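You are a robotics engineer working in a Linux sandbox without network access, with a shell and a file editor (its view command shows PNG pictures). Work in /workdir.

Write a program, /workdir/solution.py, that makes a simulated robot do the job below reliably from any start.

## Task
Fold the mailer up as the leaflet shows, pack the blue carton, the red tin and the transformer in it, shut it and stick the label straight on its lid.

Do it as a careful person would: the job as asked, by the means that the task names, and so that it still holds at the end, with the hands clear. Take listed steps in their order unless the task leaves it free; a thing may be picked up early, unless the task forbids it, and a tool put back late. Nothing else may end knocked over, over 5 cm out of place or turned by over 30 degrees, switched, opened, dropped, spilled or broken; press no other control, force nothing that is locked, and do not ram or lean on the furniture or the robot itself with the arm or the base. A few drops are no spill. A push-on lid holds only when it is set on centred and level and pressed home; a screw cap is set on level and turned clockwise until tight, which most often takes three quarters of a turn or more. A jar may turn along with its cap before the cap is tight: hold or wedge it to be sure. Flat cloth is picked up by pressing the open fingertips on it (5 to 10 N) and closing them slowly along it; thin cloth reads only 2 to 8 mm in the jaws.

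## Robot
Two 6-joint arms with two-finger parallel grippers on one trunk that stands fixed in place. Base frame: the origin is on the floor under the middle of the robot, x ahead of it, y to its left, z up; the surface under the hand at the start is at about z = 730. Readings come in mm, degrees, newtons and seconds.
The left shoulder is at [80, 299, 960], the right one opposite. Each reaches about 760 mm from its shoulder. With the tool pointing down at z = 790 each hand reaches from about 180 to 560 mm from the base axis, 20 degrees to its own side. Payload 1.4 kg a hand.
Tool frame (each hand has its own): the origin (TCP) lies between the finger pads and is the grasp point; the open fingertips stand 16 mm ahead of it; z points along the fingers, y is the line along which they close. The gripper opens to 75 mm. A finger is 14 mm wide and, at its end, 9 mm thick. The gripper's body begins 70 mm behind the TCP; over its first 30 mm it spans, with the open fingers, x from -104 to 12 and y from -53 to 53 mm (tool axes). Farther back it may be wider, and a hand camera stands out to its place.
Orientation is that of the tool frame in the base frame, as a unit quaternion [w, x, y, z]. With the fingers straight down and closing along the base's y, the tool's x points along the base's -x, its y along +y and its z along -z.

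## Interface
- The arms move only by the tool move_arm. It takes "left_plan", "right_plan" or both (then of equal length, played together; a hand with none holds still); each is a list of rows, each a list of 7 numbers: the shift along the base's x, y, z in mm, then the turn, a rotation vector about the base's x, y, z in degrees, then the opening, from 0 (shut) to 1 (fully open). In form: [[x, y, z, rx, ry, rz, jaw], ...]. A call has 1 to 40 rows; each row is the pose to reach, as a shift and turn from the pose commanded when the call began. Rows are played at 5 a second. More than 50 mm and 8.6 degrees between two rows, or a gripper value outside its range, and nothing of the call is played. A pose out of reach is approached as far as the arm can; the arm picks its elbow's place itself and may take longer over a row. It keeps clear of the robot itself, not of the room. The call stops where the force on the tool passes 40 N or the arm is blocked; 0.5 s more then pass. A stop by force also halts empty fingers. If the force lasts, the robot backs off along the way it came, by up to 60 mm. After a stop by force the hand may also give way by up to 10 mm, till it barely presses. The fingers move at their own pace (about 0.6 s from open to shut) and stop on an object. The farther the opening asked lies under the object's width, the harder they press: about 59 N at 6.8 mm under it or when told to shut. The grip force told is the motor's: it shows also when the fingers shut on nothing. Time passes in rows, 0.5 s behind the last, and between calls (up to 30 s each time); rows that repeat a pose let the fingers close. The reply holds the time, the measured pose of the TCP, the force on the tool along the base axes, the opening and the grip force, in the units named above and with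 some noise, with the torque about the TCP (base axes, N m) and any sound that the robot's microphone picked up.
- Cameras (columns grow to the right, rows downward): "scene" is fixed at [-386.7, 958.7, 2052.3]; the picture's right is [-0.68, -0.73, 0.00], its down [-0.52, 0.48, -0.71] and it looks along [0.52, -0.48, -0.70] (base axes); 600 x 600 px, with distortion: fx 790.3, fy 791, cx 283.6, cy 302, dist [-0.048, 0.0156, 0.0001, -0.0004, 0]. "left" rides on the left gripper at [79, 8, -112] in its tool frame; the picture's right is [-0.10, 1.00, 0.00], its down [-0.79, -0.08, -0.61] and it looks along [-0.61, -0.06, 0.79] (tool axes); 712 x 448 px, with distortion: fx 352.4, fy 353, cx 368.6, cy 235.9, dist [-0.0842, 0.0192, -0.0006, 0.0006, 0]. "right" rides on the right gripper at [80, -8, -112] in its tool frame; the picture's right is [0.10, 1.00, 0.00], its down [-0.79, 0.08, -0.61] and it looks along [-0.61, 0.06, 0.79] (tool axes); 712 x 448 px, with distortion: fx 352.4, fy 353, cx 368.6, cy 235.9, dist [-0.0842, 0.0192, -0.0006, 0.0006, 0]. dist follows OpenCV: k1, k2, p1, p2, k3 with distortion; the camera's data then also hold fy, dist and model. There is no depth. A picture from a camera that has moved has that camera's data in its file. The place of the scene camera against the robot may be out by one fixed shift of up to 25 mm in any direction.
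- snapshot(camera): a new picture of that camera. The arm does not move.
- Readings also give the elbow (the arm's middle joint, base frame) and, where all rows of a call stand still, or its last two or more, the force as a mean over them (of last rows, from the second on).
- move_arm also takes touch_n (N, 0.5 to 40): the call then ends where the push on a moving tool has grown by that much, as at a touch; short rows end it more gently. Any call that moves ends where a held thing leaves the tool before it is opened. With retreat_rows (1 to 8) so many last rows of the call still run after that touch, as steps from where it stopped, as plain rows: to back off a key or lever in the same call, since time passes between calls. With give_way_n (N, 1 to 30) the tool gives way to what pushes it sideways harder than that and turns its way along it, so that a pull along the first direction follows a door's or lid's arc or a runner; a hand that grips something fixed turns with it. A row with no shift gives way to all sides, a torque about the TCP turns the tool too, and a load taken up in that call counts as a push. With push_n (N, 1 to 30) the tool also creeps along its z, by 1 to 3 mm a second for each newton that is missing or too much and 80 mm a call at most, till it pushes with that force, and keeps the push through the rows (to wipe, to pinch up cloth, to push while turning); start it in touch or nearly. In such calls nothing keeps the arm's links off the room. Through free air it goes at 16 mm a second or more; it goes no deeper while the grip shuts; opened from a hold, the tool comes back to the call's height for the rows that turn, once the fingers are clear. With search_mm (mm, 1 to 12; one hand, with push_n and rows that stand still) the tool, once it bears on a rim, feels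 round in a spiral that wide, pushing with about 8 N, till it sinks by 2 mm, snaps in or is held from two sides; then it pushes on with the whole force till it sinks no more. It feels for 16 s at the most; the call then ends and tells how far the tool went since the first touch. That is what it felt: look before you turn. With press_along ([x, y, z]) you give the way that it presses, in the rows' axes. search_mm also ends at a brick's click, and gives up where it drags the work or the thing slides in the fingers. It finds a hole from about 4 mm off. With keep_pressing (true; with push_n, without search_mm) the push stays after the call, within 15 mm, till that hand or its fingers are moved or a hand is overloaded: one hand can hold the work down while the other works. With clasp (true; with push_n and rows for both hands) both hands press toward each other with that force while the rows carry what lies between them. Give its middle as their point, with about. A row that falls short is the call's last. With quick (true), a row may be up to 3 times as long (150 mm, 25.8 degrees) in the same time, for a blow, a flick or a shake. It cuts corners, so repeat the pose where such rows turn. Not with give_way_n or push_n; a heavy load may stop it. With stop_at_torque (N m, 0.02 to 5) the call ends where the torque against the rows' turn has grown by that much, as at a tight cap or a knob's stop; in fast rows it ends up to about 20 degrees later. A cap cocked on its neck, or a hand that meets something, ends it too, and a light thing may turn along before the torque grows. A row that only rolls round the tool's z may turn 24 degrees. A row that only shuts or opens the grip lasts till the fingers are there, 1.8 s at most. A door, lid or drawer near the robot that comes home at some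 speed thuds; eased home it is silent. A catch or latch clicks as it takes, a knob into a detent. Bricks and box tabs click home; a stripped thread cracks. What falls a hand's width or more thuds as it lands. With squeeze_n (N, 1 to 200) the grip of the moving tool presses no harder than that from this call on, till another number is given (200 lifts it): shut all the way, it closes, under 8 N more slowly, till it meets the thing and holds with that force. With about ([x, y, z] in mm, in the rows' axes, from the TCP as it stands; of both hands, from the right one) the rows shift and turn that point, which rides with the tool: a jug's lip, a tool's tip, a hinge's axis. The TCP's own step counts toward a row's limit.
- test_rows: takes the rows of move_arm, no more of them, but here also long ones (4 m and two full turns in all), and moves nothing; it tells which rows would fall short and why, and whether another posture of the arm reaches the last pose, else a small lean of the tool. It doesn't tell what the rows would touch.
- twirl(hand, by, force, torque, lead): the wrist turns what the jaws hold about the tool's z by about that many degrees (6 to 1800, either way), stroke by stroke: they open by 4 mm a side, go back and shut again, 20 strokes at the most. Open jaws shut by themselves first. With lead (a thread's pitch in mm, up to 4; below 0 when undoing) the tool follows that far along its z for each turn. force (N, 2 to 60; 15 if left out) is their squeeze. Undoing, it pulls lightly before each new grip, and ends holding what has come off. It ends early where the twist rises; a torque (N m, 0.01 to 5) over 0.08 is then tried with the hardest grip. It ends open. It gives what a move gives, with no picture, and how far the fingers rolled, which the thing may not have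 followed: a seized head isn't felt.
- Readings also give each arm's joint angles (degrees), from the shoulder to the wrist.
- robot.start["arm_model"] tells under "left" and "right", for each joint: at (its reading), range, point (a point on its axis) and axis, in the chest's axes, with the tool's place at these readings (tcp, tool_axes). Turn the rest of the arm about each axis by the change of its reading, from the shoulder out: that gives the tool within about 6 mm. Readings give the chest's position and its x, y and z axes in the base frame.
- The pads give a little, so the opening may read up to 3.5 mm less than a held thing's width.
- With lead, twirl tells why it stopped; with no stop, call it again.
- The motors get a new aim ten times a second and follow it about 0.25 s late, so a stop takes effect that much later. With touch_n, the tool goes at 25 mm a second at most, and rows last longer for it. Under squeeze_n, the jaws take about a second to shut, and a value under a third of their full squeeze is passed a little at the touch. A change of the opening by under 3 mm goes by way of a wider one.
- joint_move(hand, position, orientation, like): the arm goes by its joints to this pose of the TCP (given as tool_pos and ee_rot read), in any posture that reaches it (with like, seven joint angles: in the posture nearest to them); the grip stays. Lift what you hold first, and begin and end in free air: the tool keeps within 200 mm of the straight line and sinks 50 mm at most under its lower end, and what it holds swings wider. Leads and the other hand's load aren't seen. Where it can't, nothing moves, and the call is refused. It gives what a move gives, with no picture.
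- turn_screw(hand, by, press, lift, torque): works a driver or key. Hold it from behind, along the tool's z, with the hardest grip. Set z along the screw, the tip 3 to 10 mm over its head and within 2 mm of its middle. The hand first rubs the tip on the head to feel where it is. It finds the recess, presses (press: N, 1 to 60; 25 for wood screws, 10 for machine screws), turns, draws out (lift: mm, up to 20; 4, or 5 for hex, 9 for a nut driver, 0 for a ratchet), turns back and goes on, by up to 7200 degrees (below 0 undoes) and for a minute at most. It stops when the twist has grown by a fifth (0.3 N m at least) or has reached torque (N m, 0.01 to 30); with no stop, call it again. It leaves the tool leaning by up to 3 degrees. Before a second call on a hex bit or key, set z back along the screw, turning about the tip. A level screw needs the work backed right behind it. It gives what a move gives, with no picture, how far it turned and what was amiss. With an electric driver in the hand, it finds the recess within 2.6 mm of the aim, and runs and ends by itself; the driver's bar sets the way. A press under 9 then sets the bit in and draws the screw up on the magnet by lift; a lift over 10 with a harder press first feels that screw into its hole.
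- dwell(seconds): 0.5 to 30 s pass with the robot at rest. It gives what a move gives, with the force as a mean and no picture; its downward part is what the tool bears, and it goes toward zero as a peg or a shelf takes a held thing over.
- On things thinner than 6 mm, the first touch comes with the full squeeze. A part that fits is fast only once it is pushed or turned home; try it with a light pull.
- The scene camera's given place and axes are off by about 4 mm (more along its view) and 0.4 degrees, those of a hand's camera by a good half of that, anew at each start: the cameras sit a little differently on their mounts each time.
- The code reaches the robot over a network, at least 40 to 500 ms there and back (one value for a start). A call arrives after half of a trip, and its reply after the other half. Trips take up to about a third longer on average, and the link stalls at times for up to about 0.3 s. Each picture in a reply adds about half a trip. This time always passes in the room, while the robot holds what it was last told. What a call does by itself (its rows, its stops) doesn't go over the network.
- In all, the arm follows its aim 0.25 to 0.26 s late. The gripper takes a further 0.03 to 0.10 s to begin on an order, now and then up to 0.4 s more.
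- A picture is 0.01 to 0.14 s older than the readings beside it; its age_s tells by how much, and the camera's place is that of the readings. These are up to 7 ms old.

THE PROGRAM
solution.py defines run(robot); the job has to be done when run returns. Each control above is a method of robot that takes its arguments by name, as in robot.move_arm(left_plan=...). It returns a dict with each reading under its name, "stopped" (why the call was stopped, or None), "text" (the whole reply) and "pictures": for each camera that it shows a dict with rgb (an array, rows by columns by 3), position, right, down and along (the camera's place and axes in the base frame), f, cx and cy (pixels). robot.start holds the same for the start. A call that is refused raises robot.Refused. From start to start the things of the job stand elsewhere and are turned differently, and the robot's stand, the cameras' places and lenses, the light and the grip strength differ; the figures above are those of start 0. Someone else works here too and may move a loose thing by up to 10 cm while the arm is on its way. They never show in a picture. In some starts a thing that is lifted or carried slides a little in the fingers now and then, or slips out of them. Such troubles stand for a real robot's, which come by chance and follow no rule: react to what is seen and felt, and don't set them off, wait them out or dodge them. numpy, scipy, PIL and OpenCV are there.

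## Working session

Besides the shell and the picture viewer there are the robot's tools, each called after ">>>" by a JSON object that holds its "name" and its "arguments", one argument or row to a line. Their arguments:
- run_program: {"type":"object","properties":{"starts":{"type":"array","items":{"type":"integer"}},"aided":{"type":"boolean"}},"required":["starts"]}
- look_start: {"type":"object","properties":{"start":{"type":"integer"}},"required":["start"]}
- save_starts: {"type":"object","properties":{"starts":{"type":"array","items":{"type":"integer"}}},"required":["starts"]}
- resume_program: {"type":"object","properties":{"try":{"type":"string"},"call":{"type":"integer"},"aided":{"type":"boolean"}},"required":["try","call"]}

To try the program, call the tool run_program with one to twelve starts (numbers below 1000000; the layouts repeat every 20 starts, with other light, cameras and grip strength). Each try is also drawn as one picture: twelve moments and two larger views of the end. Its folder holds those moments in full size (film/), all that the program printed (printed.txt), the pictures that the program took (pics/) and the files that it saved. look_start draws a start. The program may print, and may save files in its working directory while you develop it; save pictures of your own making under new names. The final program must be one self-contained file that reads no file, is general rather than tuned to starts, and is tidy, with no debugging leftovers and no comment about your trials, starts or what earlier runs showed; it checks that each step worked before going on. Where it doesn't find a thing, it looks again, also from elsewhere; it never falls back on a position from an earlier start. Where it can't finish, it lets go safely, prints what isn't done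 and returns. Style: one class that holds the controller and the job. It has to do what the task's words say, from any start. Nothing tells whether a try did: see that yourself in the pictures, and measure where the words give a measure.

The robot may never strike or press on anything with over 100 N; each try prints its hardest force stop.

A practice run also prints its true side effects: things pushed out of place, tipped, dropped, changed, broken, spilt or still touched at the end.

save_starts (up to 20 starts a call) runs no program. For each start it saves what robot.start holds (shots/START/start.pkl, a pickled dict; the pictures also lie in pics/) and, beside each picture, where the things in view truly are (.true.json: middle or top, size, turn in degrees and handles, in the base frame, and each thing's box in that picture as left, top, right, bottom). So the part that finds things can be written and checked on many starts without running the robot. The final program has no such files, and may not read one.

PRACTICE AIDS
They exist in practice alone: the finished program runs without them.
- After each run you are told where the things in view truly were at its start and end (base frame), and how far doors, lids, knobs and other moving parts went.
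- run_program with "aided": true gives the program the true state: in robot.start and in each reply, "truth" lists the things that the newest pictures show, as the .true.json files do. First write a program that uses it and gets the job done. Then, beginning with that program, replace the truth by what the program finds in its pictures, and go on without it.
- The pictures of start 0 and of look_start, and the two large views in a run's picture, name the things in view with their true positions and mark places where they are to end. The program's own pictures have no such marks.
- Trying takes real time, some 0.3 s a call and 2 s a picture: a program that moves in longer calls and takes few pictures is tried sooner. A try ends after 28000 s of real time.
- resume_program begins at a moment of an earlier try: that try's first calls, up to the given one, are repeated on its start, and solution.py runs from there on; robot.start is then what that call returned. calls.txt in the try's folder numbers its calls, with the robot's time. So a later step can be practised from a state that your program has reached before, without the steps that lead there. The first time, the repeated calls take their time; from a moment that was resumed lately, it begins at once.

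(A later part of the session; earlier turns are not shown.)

```bash
cd /workdir; wc -l src/*.py; cat src/a_head.py; cat src/b_core.py
```

```text
   86 src/a_head.py
  401 src/b_core.py
  402 src/c_vision.py
  498 src/d_fold.py
  279 src/e_pack.py
 1666 total
"""Folds a roll-end mailer, packs three goods in it, shuts it and sticks the label on its lid.

Lengths are in mm, angles in degrees, forces in N. The mailer's frame has its origin under the middle
of the floor panel, x toward the lid and y to the left. A fold angle is 0 where the card lies flat.
"""
import re
from collections import namedtuple
from functools import partial
from itertools import product

import cv2
import numpy as np
from scipy.optimize import least_squares
from scipy.spatial.transform import Rotation

Waypoint = namedtuple("Waypoint", "pos rot jaw push", defaults=[np.zeros(3)])
Panel = namedtuple("Panel", "parent pivot axis outline")
Part = namedtuple("Part", "colour layer corners")
Good = namedtuple("Good", "parts half_size slot pitches offset")
Grasp = namedtuple("Grasp", "turn pitch width jaw height")

HANDS = ("left", "right")
SIDE = {"left": 1, "right": -1}
OTHER = {"left": "right", "right": "left"}
JOINTS = [0, 1, 3, 4, 5, 6]
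STIFFNESS = np.array([290, 300, 320, 16, 15.5, 9])
DOWN = np.diag([-1.0, 1.0, -1.0])
WIDE = 75.0
TIP = 16.0
FINGERTIPS = np.array([[5.3, -39.5, 15.2], [5.3, 39.5, 15.2]])
# Spheres (x, y, z, radius) in the tool's frame: one finger, counted from its pad, and the rest of the hand.
FINGER = np.array([(3, 4, 12, 4), (-3, 4, 12, 4), (1, 6, -6, 6), (-16, 6, -6, 6), (-3, 9, -30, 9), (-40, 9, -32, 9),
                   (-70, 11, -52, 11), (-90, 16, -56, 9)])
HAND = np.array([*product((-84, -46, -8), (-33, 0, 33), [-86], [25]), (-44, 0, -125, 34), (-44, 0, -166, 34),
                 (50, 0, -112, 12), (88, 0, -127, 20)])
WRIST = np.array([-44, 0, -166])

BOARD_Z = 741.0
CARD = 2.6
NEAREST = 340.0
EAR = [(62, 90), (115.5, 90), (113.5, 120), (99.5, 146), (66, 146), (62, 142)]
WING = [(119, 82), (226.2, 82), (208.1, 131.8), (168, 131.8), (151.3, 122.6), (137.3, 112.6), (128.2, 103.9), (122, 94)]
PANELS = {
    "floor": Panel(None, None, None, [(-59, -93), (59, -93), (59, 93), (-59, 93)]),
    "front": Panel("floor", (-59, 0), (0, 1, 0), [(-117.5, -90), (-59, -90), (-59, 90), (-117.5, 90)]),
    "back": Panel("floor", (59, 0), (0, -1, 0), [(59, -90), (117.5, -90), (117.5, 90), (59, 90)]),
    "lid": Panel("back", (117.5, 0), (0, -1, 0), [(117.5, -82), (232, -82), (232, 82), (117.5, 82)]),
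    "flap": Panel("lid", (232, 0), (0, -1, 0), [
        (232, -78), (265, -78), (274, -75), (281, -69), (284, -60), (284, 60), (281, 69), (274, 75), (265, 78), (232, 78)]),
    **{f"{hand} {name}": Panel(parent.format(hand), (0, side * outline[0][1]), (side, 0, 0), np.multiply(outline, [1, side]))
       for hand, side in SIDE.items() for name, parent, outline in (
           ("front ear", "front", np.multiply(EAR, [-1, 1])),
           ("back ear", "back", EAR),
           ("wing", "lid", WING),
           ("outer", "floor", [(-60.5, 93), (60.5, 93), (60.5, 151.5), (-60.5, 151.5)]),
           ("top", "{} outer", [(-56.7, 151.5), (56.7, 151.5), (56.4, 158.5), (-56.4, 158.5)]),
           ("inner", "{} top", [(-56.4, 158.5), (56.4, 158.5), (53.7, 215.6), (-53.7, 215.6)]))}}

# For each ear: the jaws' opening at first, and the tool's pitch, lean and yaw at -8, 40, 90 and 150 degrees of its sweep.
EAR_SWEEP = {
    "right back ear": (70, ((20, -60, 68), (2, -60, 60), (-19, -50, 82), (-24, -48, 90))),
    "right front ear": (34, ((-16, -48, 86), (-18, -52, 90), (-3, -52, 80), (5, -52, 76))),
    "left back ear": (50, ((12, 21, 84), (15, 27, 86), (-10, 32, 82), (-30, 35, 70))),
    "left front ear": (34, ((-17, 32, 76), (-20, 33, 82), (-10, 35, 86), (1, 36, 87)))}

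# Boxes with a margin around the flat mailer: the board, the table, the label feeder and the leaning leaflet.
FURNITURE = [((-500, -400, -50), (290, 400, -3)), ((-500, -400, -50), (600, 400, -12)), ((140, -341, 0), (272, -209, 80)),
             *(((295 + 0.7 * z, -335, -11), (560, 150, z + 20)) for z in range(0, 241, 30))]
# The bench on the left and what stands on it, with y counted from its edge.
BENCH = [((-500, -2, 83), (330, 500, 128)), ((-500, 21, -50), (330, 500, 90)), ((-400, 54, 0), (310, 500, 150)),
         ((-400, 99, 0), (310, 500, 450))]
SHELF = (-500, -900, 780), (178, 900, 885)

# Each good: its looks, half its size, its place in the mailer, the tool's pitches there, and how far behind its middle it is held.
GOODS = {
    "blue carton": Good([Part("blue", 0, list(product((-28, 28), (-28, 28), (-11, 11)))),
                         Part("grey", 1, list(product((-27, 27), (-27, 11), [11])))], (28, 28, 11), (24, 33), (36, 45), 8),
    "red tin": Good([Part("red", 0, [(25 * np.cos(a), 25 * np.sin(a), z) for a in np.arange(0, 6.28, 0.26) for z in (4, 10)])],
                    (25, 25, 10), (28, -35), (41, 47), 0),
    "transformer": Good([Part("yellow", 0, list(product((-13, 13), (8, 16.5), (-8, 8)))),
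                         Part("yellow", 0, list(product((-13, 13), (-16.5, -8), (-8, 8)))),
                         Part("grey", 0, list(product((-22, 22), (-8, 8), (-11, 11))))], (22, 17, 11), (-20, -28), (17, 21), 0)}
GRIP = np.array([0, 0, 13.0])
LABEL = [Part("white", 0, list(product((-45, 45), (-35, 35), [0])))]
LABEL_AT = (2, -18)


class Packer:
    """The controller of both arms and the job."""

    class Failed(Exception):
        """A step of the job could not be done."""

    def __init__(self, robot):
        self.robot = robot
        self.state = robot.start
        self.chest = np.array(robot.start["chest position"], float)
        self.model = {h: self.read_model(robot.start["arm_model"][h]) for h in HANDS}
        self.error = {h: np.zeros(21) for h in HANDS}
        self.command = {h: self.read_pose(h) for h in HANDS}
        self.jaw = dict.fromkeys(HANDS, WIDE)
        self.goal = dict.fromkeys(HANDS)
        self.drifted = False
        self.clicked = False
        self.balance = {h: self.white_balance(robot.start["pictures"][h]["rgb"]) for h in HANDS} | {"scene": np.ones(3)}
        self.goods = {}
        self.marks = self.outline_marks()
        self.box = np.zeros(3)
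        self.home = np.zeros(3)
        self.bench = 374.0
        self.folds = dict.fromkeys(PANELS, 0.0)

    # ---- geometry

    @staticmethod
    def sin(angle):
        return np.sin(np.radians(angle))

    @staticmethod
    def cos(angle):
        return np.cos(np.radians(angle))

    @staticmethod
    def unit(v):
        v = np.asarray(v, float)
        return v / (np.linalg.norm(v, axis=-1, keepdims=True) + 1e-12)

    @staticmethod
    def about(axis, radians):
        x, y, z = axis
        k = np.array([[0, -z, y], [z, 0, -x], [-y, x, 0]])
        return np.eye(3) + np.sin(radians) * k + (1 - np.cos(radians)) * k @ k

    def turn(self, x=0.0, y=0.0, z=0.0):
        return self.about(self.unit([x, y, z]), np.radians(np.linalg.norm([x, y, z])))

    @staticmethod
    def turn_between(a, b):
        """The rotation vector that takes orientation a to b."""
        return Rotation.from_matrix(b @ a.T).as_rotvec(degrees=True)

    def tilt(self, pitch, lean, yaw):
        """The tool pointing down, turned by yaw, then its rear end leant toward +y and pitched toward +x."""
        return self.turn(y=pitch) @ self.turn(x=-lean) @ self.turn(z=yaw) @ DOWN

    def blend(self, start, end, share):
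        return self.turn(*(np.clip(share, 0, 1) * self.turn_between(start, end))) @ start

    # ---- the mailer's shape

    def frames(self, folds):
        """Each panel's turn and shift in the mailer's frame."""
        frames = {"floor": (np.eye(3), np.zeros(3))}
        for name, panel in PANELS.items():
            if panel.parent:
                rot, shift = frames[panel.parent]
                fold = self.about(panel.axis, np.radians(folds.get(name, 0)))
                pivot = np.array([*panel.pivot, CARD / 2])
                frames[name] = rot @ fold, rot @ (pivot - fold @ pivot) + shift
        return frames

    def on(self, panel, folds, point, lying="floor"):
        """Where a point of the flat blank is at these folds, with one panel lying on the board."""
        frames = self.frames(folds)
        (rot, shift), (base, origin) = frames[panel], frames[lying]
        return (rot @ point + shift - origin) @ base

    def normal(self, panel, folds):
        """The direction in which a panel folds on."""
        return self.frames(folds)[panel][0][:, 2]

    def placed(self, points, box=None):
        """Points of the mailer's frame in the room."""
        x, y, yaw = self.box if box is None else box
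        return np.asarray(points, float) @ self.turn(z=yaw).T + [x, y, BOARD_Z]

    def local(self, points):
        """Points of the room in the mailer's frame."""
        return (points - self.placed([0, 0, 0])) @ self.turn(z=self.box[2])

    # ---- the arms' kinematics

    def read_model(self, model):
        return dict(
            at=np.radians(model["at"])[JOINTS], range=np.radians(model["range"])[JOINTS],
            point=np.array(model["point"])[JOINTS] + self.chest,
            axis=self.unit(np.array(model["axis"])[JOINTS]), tcp=np.array(model["tcp"]) + self.chest,
            axes=Rotation.from_matrix(np.array(model["tool_axes"]).T).as_matrix())

    def read_pose(self, hand):
        w, x, y, z = self.state[hand + "_ee_rot"]
        return np.array(self.state[hand + "_tool_pos"], float), Rotation.from_quat([x, y, z, w]).as_matrix()

    def chain(self, hand, q):
        """The tool's pose and each joint's point and axis at these angles."""
        model = self.model[hand]
        rot, shift, points, axes = np.eye(3), np.zeros(3), [], []
        for point, axis, angle in zip(model["point"], model["axis"], q - model["at"]):
            point, axis = rot @ point + shift, rot @ axis
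            step = self.about(axis, angle)
            rot, shift = step @ rot, step @ (shift - point) + point
            points.append(point)
            axes.append(axis)
        return rot @ model["tcp"] + shift, rot @ model["axes"], np.array(points), np.array(axes)

    def limits(self, hand, margin):
        return self.model[hand]["range"] + np.radians([margin, -margin])

    def solve(self, hand, pos, rot, q, offset=0.0, margin=0.0):
        """Joint angles for a pose, searched from q, and what is left of the error."""
        limits = self.limits(hand, margin)
        for _ in range(60):
            p, r, points, axes = self.chain(hand, q + offset)
            miss = np.r_[pos - p, np.radians(self.turn_between(r, rot)) * 200]
            if np.linalg.norm(miss) < 0.03:
                break
            jac = np.vstack([np.cross(axes, p - points).T, 200 * axes.T])
            free = ~(((q <= limits[:, 0]) & (jac.T @ miss < 0)) | ((q >= limits[:, 1]) & (jac.T @ miss > 0)))
            jac = jac * free
            step = np.linalg.solve(jac.T @ jac + 25 * np.eye(6), jac.T @ miss)
            q = np.clip(q + step * 0.3 / max(0.3, np.abs(step).max()), limits[:, 0], limits[:, 1])
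        return q, np.linalg.norm(miss)

    def joints(self, hand):
        q = np.radians(self.state[hand + "_joint angles"])[JOINTS]
        return self.solve(hand, *self.read_pose(hand), q)[0]

    def true_pose(self, hand, q, error=None):
        """Where the tool really is at these joint readings.

        The error holds the joints' offsets, the shift and lean of the arm's base, the shift and turn
        of the camera on its mount, and the shift of the fingertips."""
        error = self.error[hand] if error is None else error
        pos, rot = self.chain(hand, q + np.radians(error[:6]))[:2]
        base, lean = self.model[hand]["point"][0], self.turn(*error[9:12])
        return lean @ (pos + rot @ error[18:21] - base) + base + error[6:9], lean @ rot

    def true_joints(self, hand, pos, rot, q):
        """The joint readings at which the tool really has this pose, and the miss."""
        error = self.error[hand]
        base, lean = self.model[hand]["point"][0], self.turn(*error[9:12])
        pos = lean.T @ (pos - rot @ error[18:21] - base - error[6:9]) + base
        return self.solve(hand, pos, lean.T @ rot, q, np.radians(error[:6]), margin=1.5)

    def pose(self, hand):
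        return self.true_pose(hand, self.joints(hand))

    def aim(self, hand):
        """The true pose that the hand is now commanded to."""
        return self.true_pose(hand, self.solve(hand, *self.command[hand], self.joints(hand))[0])

    def fingertip(self, hand, on_tool=(0, 0, TIP)):
        """Where a point of the tool is, in the mailer's frame."""
        pos, rot = self.pose(hand)
        return self.local(pos + rot @ on_tool)

    def posture(self, hand, pos, rot):
        """The joint readings for a pose and how far they stay from their ends; below zero where it is out of reach."""
        q, miss = self.true_joints(hand, pos, rot, self.model[hand]["at"])
        limits = self.model[hand]["range"]
        return q, np.degrees(np.r_[q - limits[:, 0], limits[:, 1] - q, q[2] - np.radians(21)]).min() if miss < 0.5 else -5 - miss

    def width(self, hand):
        return self.state[hand + "_width"]

    # ---- motion

    def at(self, point, rot, jaw=0.0, on_tool=(0, 0, TIP), push=(0, 0, 0)):
        """The waypoint that puts a point of the tool at a point of the mailer's frame, pushing as told."""
        yaw = self.turn(z=self.box[2])
        return Waypoint(self.placed(point) - yaw @ rot @ on_tool, yaw @ rot, jaw, yaw @ push)

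    @staticmethod
    def moved(waypoint, shift=(0, 0, 0), back=0.0):
        """The waypoint shifted in the room and drawn back along the fingers."""
        return waypoint._replace(pos=waypoint.pos + shift - back * waypoint.rot[:, 2])

    def go(self, hand, path, **options):
        self.move({hand: path}, **options)

    def both(self, path_of, **options):
        self.move({hand: path_of(hand) for hand in HANDS}, **options)

    def move(self, paths, step=35.0, hold=0, **options):
        """Takes one hand or both through lists of waypoints, and then holds still for some rows."""
        last = {h: self.goal[h] or Waypoint(*self.aim(h), self.jaw[h]) for h in paths}
        joints = {h: self.joints(h) for h in paths}
        rows = []
        for k in range(max(map(len, paths.values()))):
            goal = {h: Waypoint(*path[min(k, len(path) - 1)]) for h, path in paths.items()}
            swings = {h: self.swing(h, last[h], goal[h], joints[h]) for h in paths}
            count = int(np.ceil(max(max(
                np.linalg.norm(goal[h].pos - last[h].pos) / step, swings[h][0] / 7,
                np.linalg.norm(goal[h].push - last[h].push) / 4, 0.5) for h in paths)))
            for share in np.arange(1, count + 1) / count:
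                row = {}
                for h in paths:
                    pos = last[h].pos + share * (goal[h].pos - last[h].pos)
                    push = last[h].push + share * (goal[h].push - last[h].push)
                    joints[h], miss = self.true_joints(h, pos, swings[h][1](share), joints[h])
                    if miss > 40:
                        raise self.Failed(f"the {h} hand cannot reach {np.round(pos)}")
                    row[h] = Waypoint(*self.chain(h, self.braced(h, joints[h], push))[:2], goal[h].jaw)
                rows.append(row)
            last = goal
        self.goal.update(last)
        self.play(rows + rows[-1:] * hold, **options)

    def swing(self, hand, start, goal, q):
        """How far the tool turns between two waypoints, and its orientation on the way.

        A wide turn follows the joints, so that the wrist takes the way round that it can."""
        turn = np.linalg.norm(self.turn_between(start.rot, goal.rot))
        if turn < 60:
            return turn, lambda share: self.blend(start.rot, goal.rot, share)
        end = self.posture(hand, goal.pos, goal.rot)[0]

        def between(share):
            return self.true_pose(hand, q + share * (end - q))[1] if share < 1 else goal.rot

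        return 10 * max(np.linalg.norm(self.turn_between(between(k / 10), between((k + 1) / 10)))
                        for k in range(10)), between

    def braced(self, hand, q, push):
        """The joint command under which the soft joints stay at q while the fingertips push."""
        pos, rot, points, axes = self.chain(hand, q)
        q = q + np.cross(axes, pos + TIP * rot[:, 2] - points) @ push / 1000 / STIFFNESS
        return np.clip(q, *self.limits(hand, 1.0).T)

    def spaced(self, rows):
        """The rows, with more between them where a step would be longer than the robot takes."""
        last, spaced = {h: Waypoint(*self.command[h], 0) for h in HANDS}, []
        for row in rows:
            count = int(max(max(np.linalg.norm(w.pos - last[h].pos) / 48,
                                np.linalg.norm(self.turn_between(last[h].rot, w.rot)) / 8.4) for h, w in row.items())) + 1
            spaced += [{h: Waypoint(last[h].pos + share * (w.pos - last[h].pos), self.blend(last[h].rot, w.rot, share), w.jaw)
                        for h, w in row.items()} for share in np.arange(1, count + 1) / count]
            last.update(row)
        return spaced

    def play(self, rows, **options):
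        """Plays rows of commanded poses, and goes on where card leaving the jaws, a slight shortfall or one jolt cuts a call."""
        cuts = 0
        while rows:
            rows = self.spaced(rows)
            part = rows[:40]
            self.state = self.robot.move_arm(**options, **{
                h + "_plan": [[float(v) for v in (*(row[h].pos - self.command[h][0]),
                                                  *self.turn_between(self.command[h][1], row[h].rot), row[h].jaw / WIDE)]
                              for row in part] for h in part[0]})
            text, stopped = self.state["text"], self.state["stopped"]
            self.clicked |= "click" in text
            short = re.search(r"short by ([\d.]+) mm", text)
            if not stopped and not short:
                for h, last in part[-1].items():
                    self.command[h], self.jaw[h] = last[:2], last.jaw
                rows = rows[40:]
                continue
            named = re.search(r"row (\d+)", text)
            cut = min(int(named[1]), len(part)) - 1 if named else len(part) - 1
            for h, last in part[cut].items():
                self.command[h], self.jaw[h] = last[:2], last.jaw
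            reset = [h for h in HANDS if stopped or f"{h} hand out of reach" in text]
            rows = [{**{h: Waypoint(*self.command[h], self.jaw[h]) for h in reset}, **row} for row in rows[cut:]]
            self.command.update({h: self.read_pose(h) for h in reset})
            harmless = "left the tool" in stopped if stopped else float(short[1]) < 15
            self.drifted, cuts = True, cuts + (1 if harmless else 5)
            if cuts > 8 or not (harmless or stopped):
                self.goal = dict.fromkeys(HANDS)
                raise self.Failed(stopped or "a pose was out of reach")
            rows = rows[1:] if short else rows

    def wait(self, seconds):
        self.state = self.robot.dwell(seconds=seconds)
        self.clicked |= "click" in self.state["text"]

    def resync(self):
        """After a stop, tells the robot anew which poses its free hands are commanded to."""
        for hand in HANDS * self.drifted:
            pos, rot = self.command[hand]
            try:
                self.state = self.robot.joint_move(
                    hand=hand, position=pos.tolist(), orientation=np.roll(Rotation.from_matrix(rot).as_quat(), 1).tolist(),
                    like=self.state[hand + "_joint angles"])
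            except self.robot.Refused:
                return
        self.drifted = False

    def settle(self, hand, goal, tolerance=0.6, tries=3):
        """Goes to a waypoint in free air, takes out what the soft joints leave of the way, and tells how much."""
        self.go(hand, [goal], hold=1)
        for _ in range(tries):
            now, aim = self.pose(hand), self.aim(hand)
            if np.linalg.norm(goal.pos - now[0]) < tolerance:
                break
            self.go(hand, [(aim[0] + 0.8 * (goal.pos - now[0]), aim[1], goal.jaw)], hold=1)
        return self.aim(hand)[0] - goal.pos

    def here(self, hand, jaw=None):
        return Waypoint(*self.pose(hand), self.jaw[hand] if jaw is None else jaw)

    def parked(self, hand):
        return Waypoint(np.array([270.0, SIDE[hand] * 330 + 30, 1000.0]), DOWN, self.jaw[hand])

    def via(self, hand, rot, jaw=0.0):
        """The way to a new orientation: a wide turn is made upright and well beside the mailer."""
        def upright(r):
            return self.about(self.unit(np.cross(r[:, 2], [0, 0, -1])), np.arccos(np.clip(-r[2, 2], -1, 1))) @ r

        now, then = upright(self.aim(hand)[1]), upright(rot)
        if np.linalg.norm(self.turn_between(now, then)) < 50:
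            return []
        beside = self.placed([0, SIDE[hand] * 245, 165])
        return [Waypoint(beside, now, jaw), Waypoint(beside, then, jaw)]

    def reach(self, hand, path, **options):
        self.go(hand, self.via(hand, path[0].rot, path[0].jaw) + path, **options)

    # ---- keeping clear

    def obstacles(self, but=None):
        """The furniture, the mailer's panels and the goods as boxes: orientations, middles and half sizes."""
        boxes = [(self.turn(z=self.home[2]), self.placed(np.add(low, high) / 2, self.home), np.subtract(high, low) / 2)
                 for low, high in FURNITURE]
        edge = [self.home[0], self.home[1] + self.bench, BOARD_Z]
        boxes += [(np.eye(3), np.mean(ends, 0), np.ptp(ends, 0) / 2) for ends in (SHELF, *np.add(BENCH, edge))]
        for name, (rot, shift) in self.frames(self.folds).items():
            low, high = np.min(PANELS[name].outline, 0), np.max(PANELS[name].outline, 0)
            boxes.append((self.turn(z=self.box[2]) @ rot, self.placed(rot @ [*(low + high) / 2, CARD / 2] + shift),
                          [*(high - low) / 2, 0 if name == "floor" else CARD]))
        boxes += [(self.attitude(pose), pose[:3], GOODS[name].half_size) for name, pose in self.goods.items() if name != but]
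        return [np.array(column) for column in zip(*boxes)]

    @staticmethod
    def gap(spheres, boxes):
        rots, middles, halves = boxes
        out = np.abs(np.einsum("sbi,bij->sbj", spheres[:, None, :3] - middles, rots)) - halves
        return np.min(np.linalg.norm(np.maximum(out, 0), axis=2) + np.minimum(out.max(2), 0) - spheres[:, 3:])

    def room(self, hand, waypoint, boxes, load=0.0):
        """The least of the hand's distance to the boxes and of what its joints have left."""
        pos, rot, jaw = waypoint[:3]
        own = np.vstack([*((FINGER + [0, jaw / 2, 0, 0]) * [1, side, 1, 1] for side in (1, -1)), HAND, [*GRIP, load]])
        room = self.gap(np.c_[own[:, :3] @ rot.T + pos, own[:, 3]], boxes)
        if room < -8:
            return room - 50
        q, slack = self.posture(hand, pos, rot)
        tcp, axes, points, _ = self.chain(hand, q + np.radians(self.error[hand][:6]))
        motor = pos + rot @ WRIST + np.outer([1.2, 2], points[4] - tcp - axes @ WRIST)
        return min(room, self.gap(np.c_[motor, [36, 36]], boxes), slack + 1)

    @staticmethod
    def best(choices, room_of, enough=4.0):
        """The first choice with enough room, or else the roomiest."""
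        tried = []
        for choice in choices:
            tried.append((room_of(choice), choice))
            if tried[-1][0] >= enough:
                break
        return max(tried, key=lambda pair: pair[0])

    def travel(self, hand, goal, holding=None, **options):
        """Goes to a waypoint by the first of a few ways that is clear: straight, round the mailer's side, or over the top."""
        start, boxes = Waypoint(*self.aim(hand), goal.jaw), self.obstacles(holding)

        def aside(waypoint):
            x, y, z = self.local(waypoint.pos)
            return waypoint._replace(pos=self.placed([x, SIDE[hand] * max(SIDE[hand] * y, 250), max(z, 120)]))

        def above(waypoint, z):
            return self.moved(waypoint, [0, 0, max(0, BOARD_Z + z - waypoint.pos[2])])

        def room_of(way):
            rooms = [99]
            for a, b in zip([start] + way, way):
                turn, between = self.swing(hand, a, b, self.posture(hand, a.pos, a.rot)[0])
                count = int(max(np.linalg.norm(b.pos - a.pos) / 30, turn / 12)) + 1
                rooms += [self.room(hand, (a.pos + k / count * (b.pos - a.pos), between(k / count), goal.jaw), boxes, 34)
                          for k in range(1, count + 1)]
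            return min(rooms[:-1])

        middle = Waypoint((start.pos + goal.pos) / 2, self.blend(start.rot, goal.rot, 0.5), goal.jaw)
        ways = [[], [aside(middle)], [aside(start)], [aside(goal)], [aside(start), aside(goal)],
                *([above(start, z), above(goal, z)] for z in (170, 220, 280))]
        way = self.best(ways, lambda way: room_of(way + [goal]))[1]
        self.go(hand, [corner for corner in way for _ in range(3)] + [goal], **options)
```

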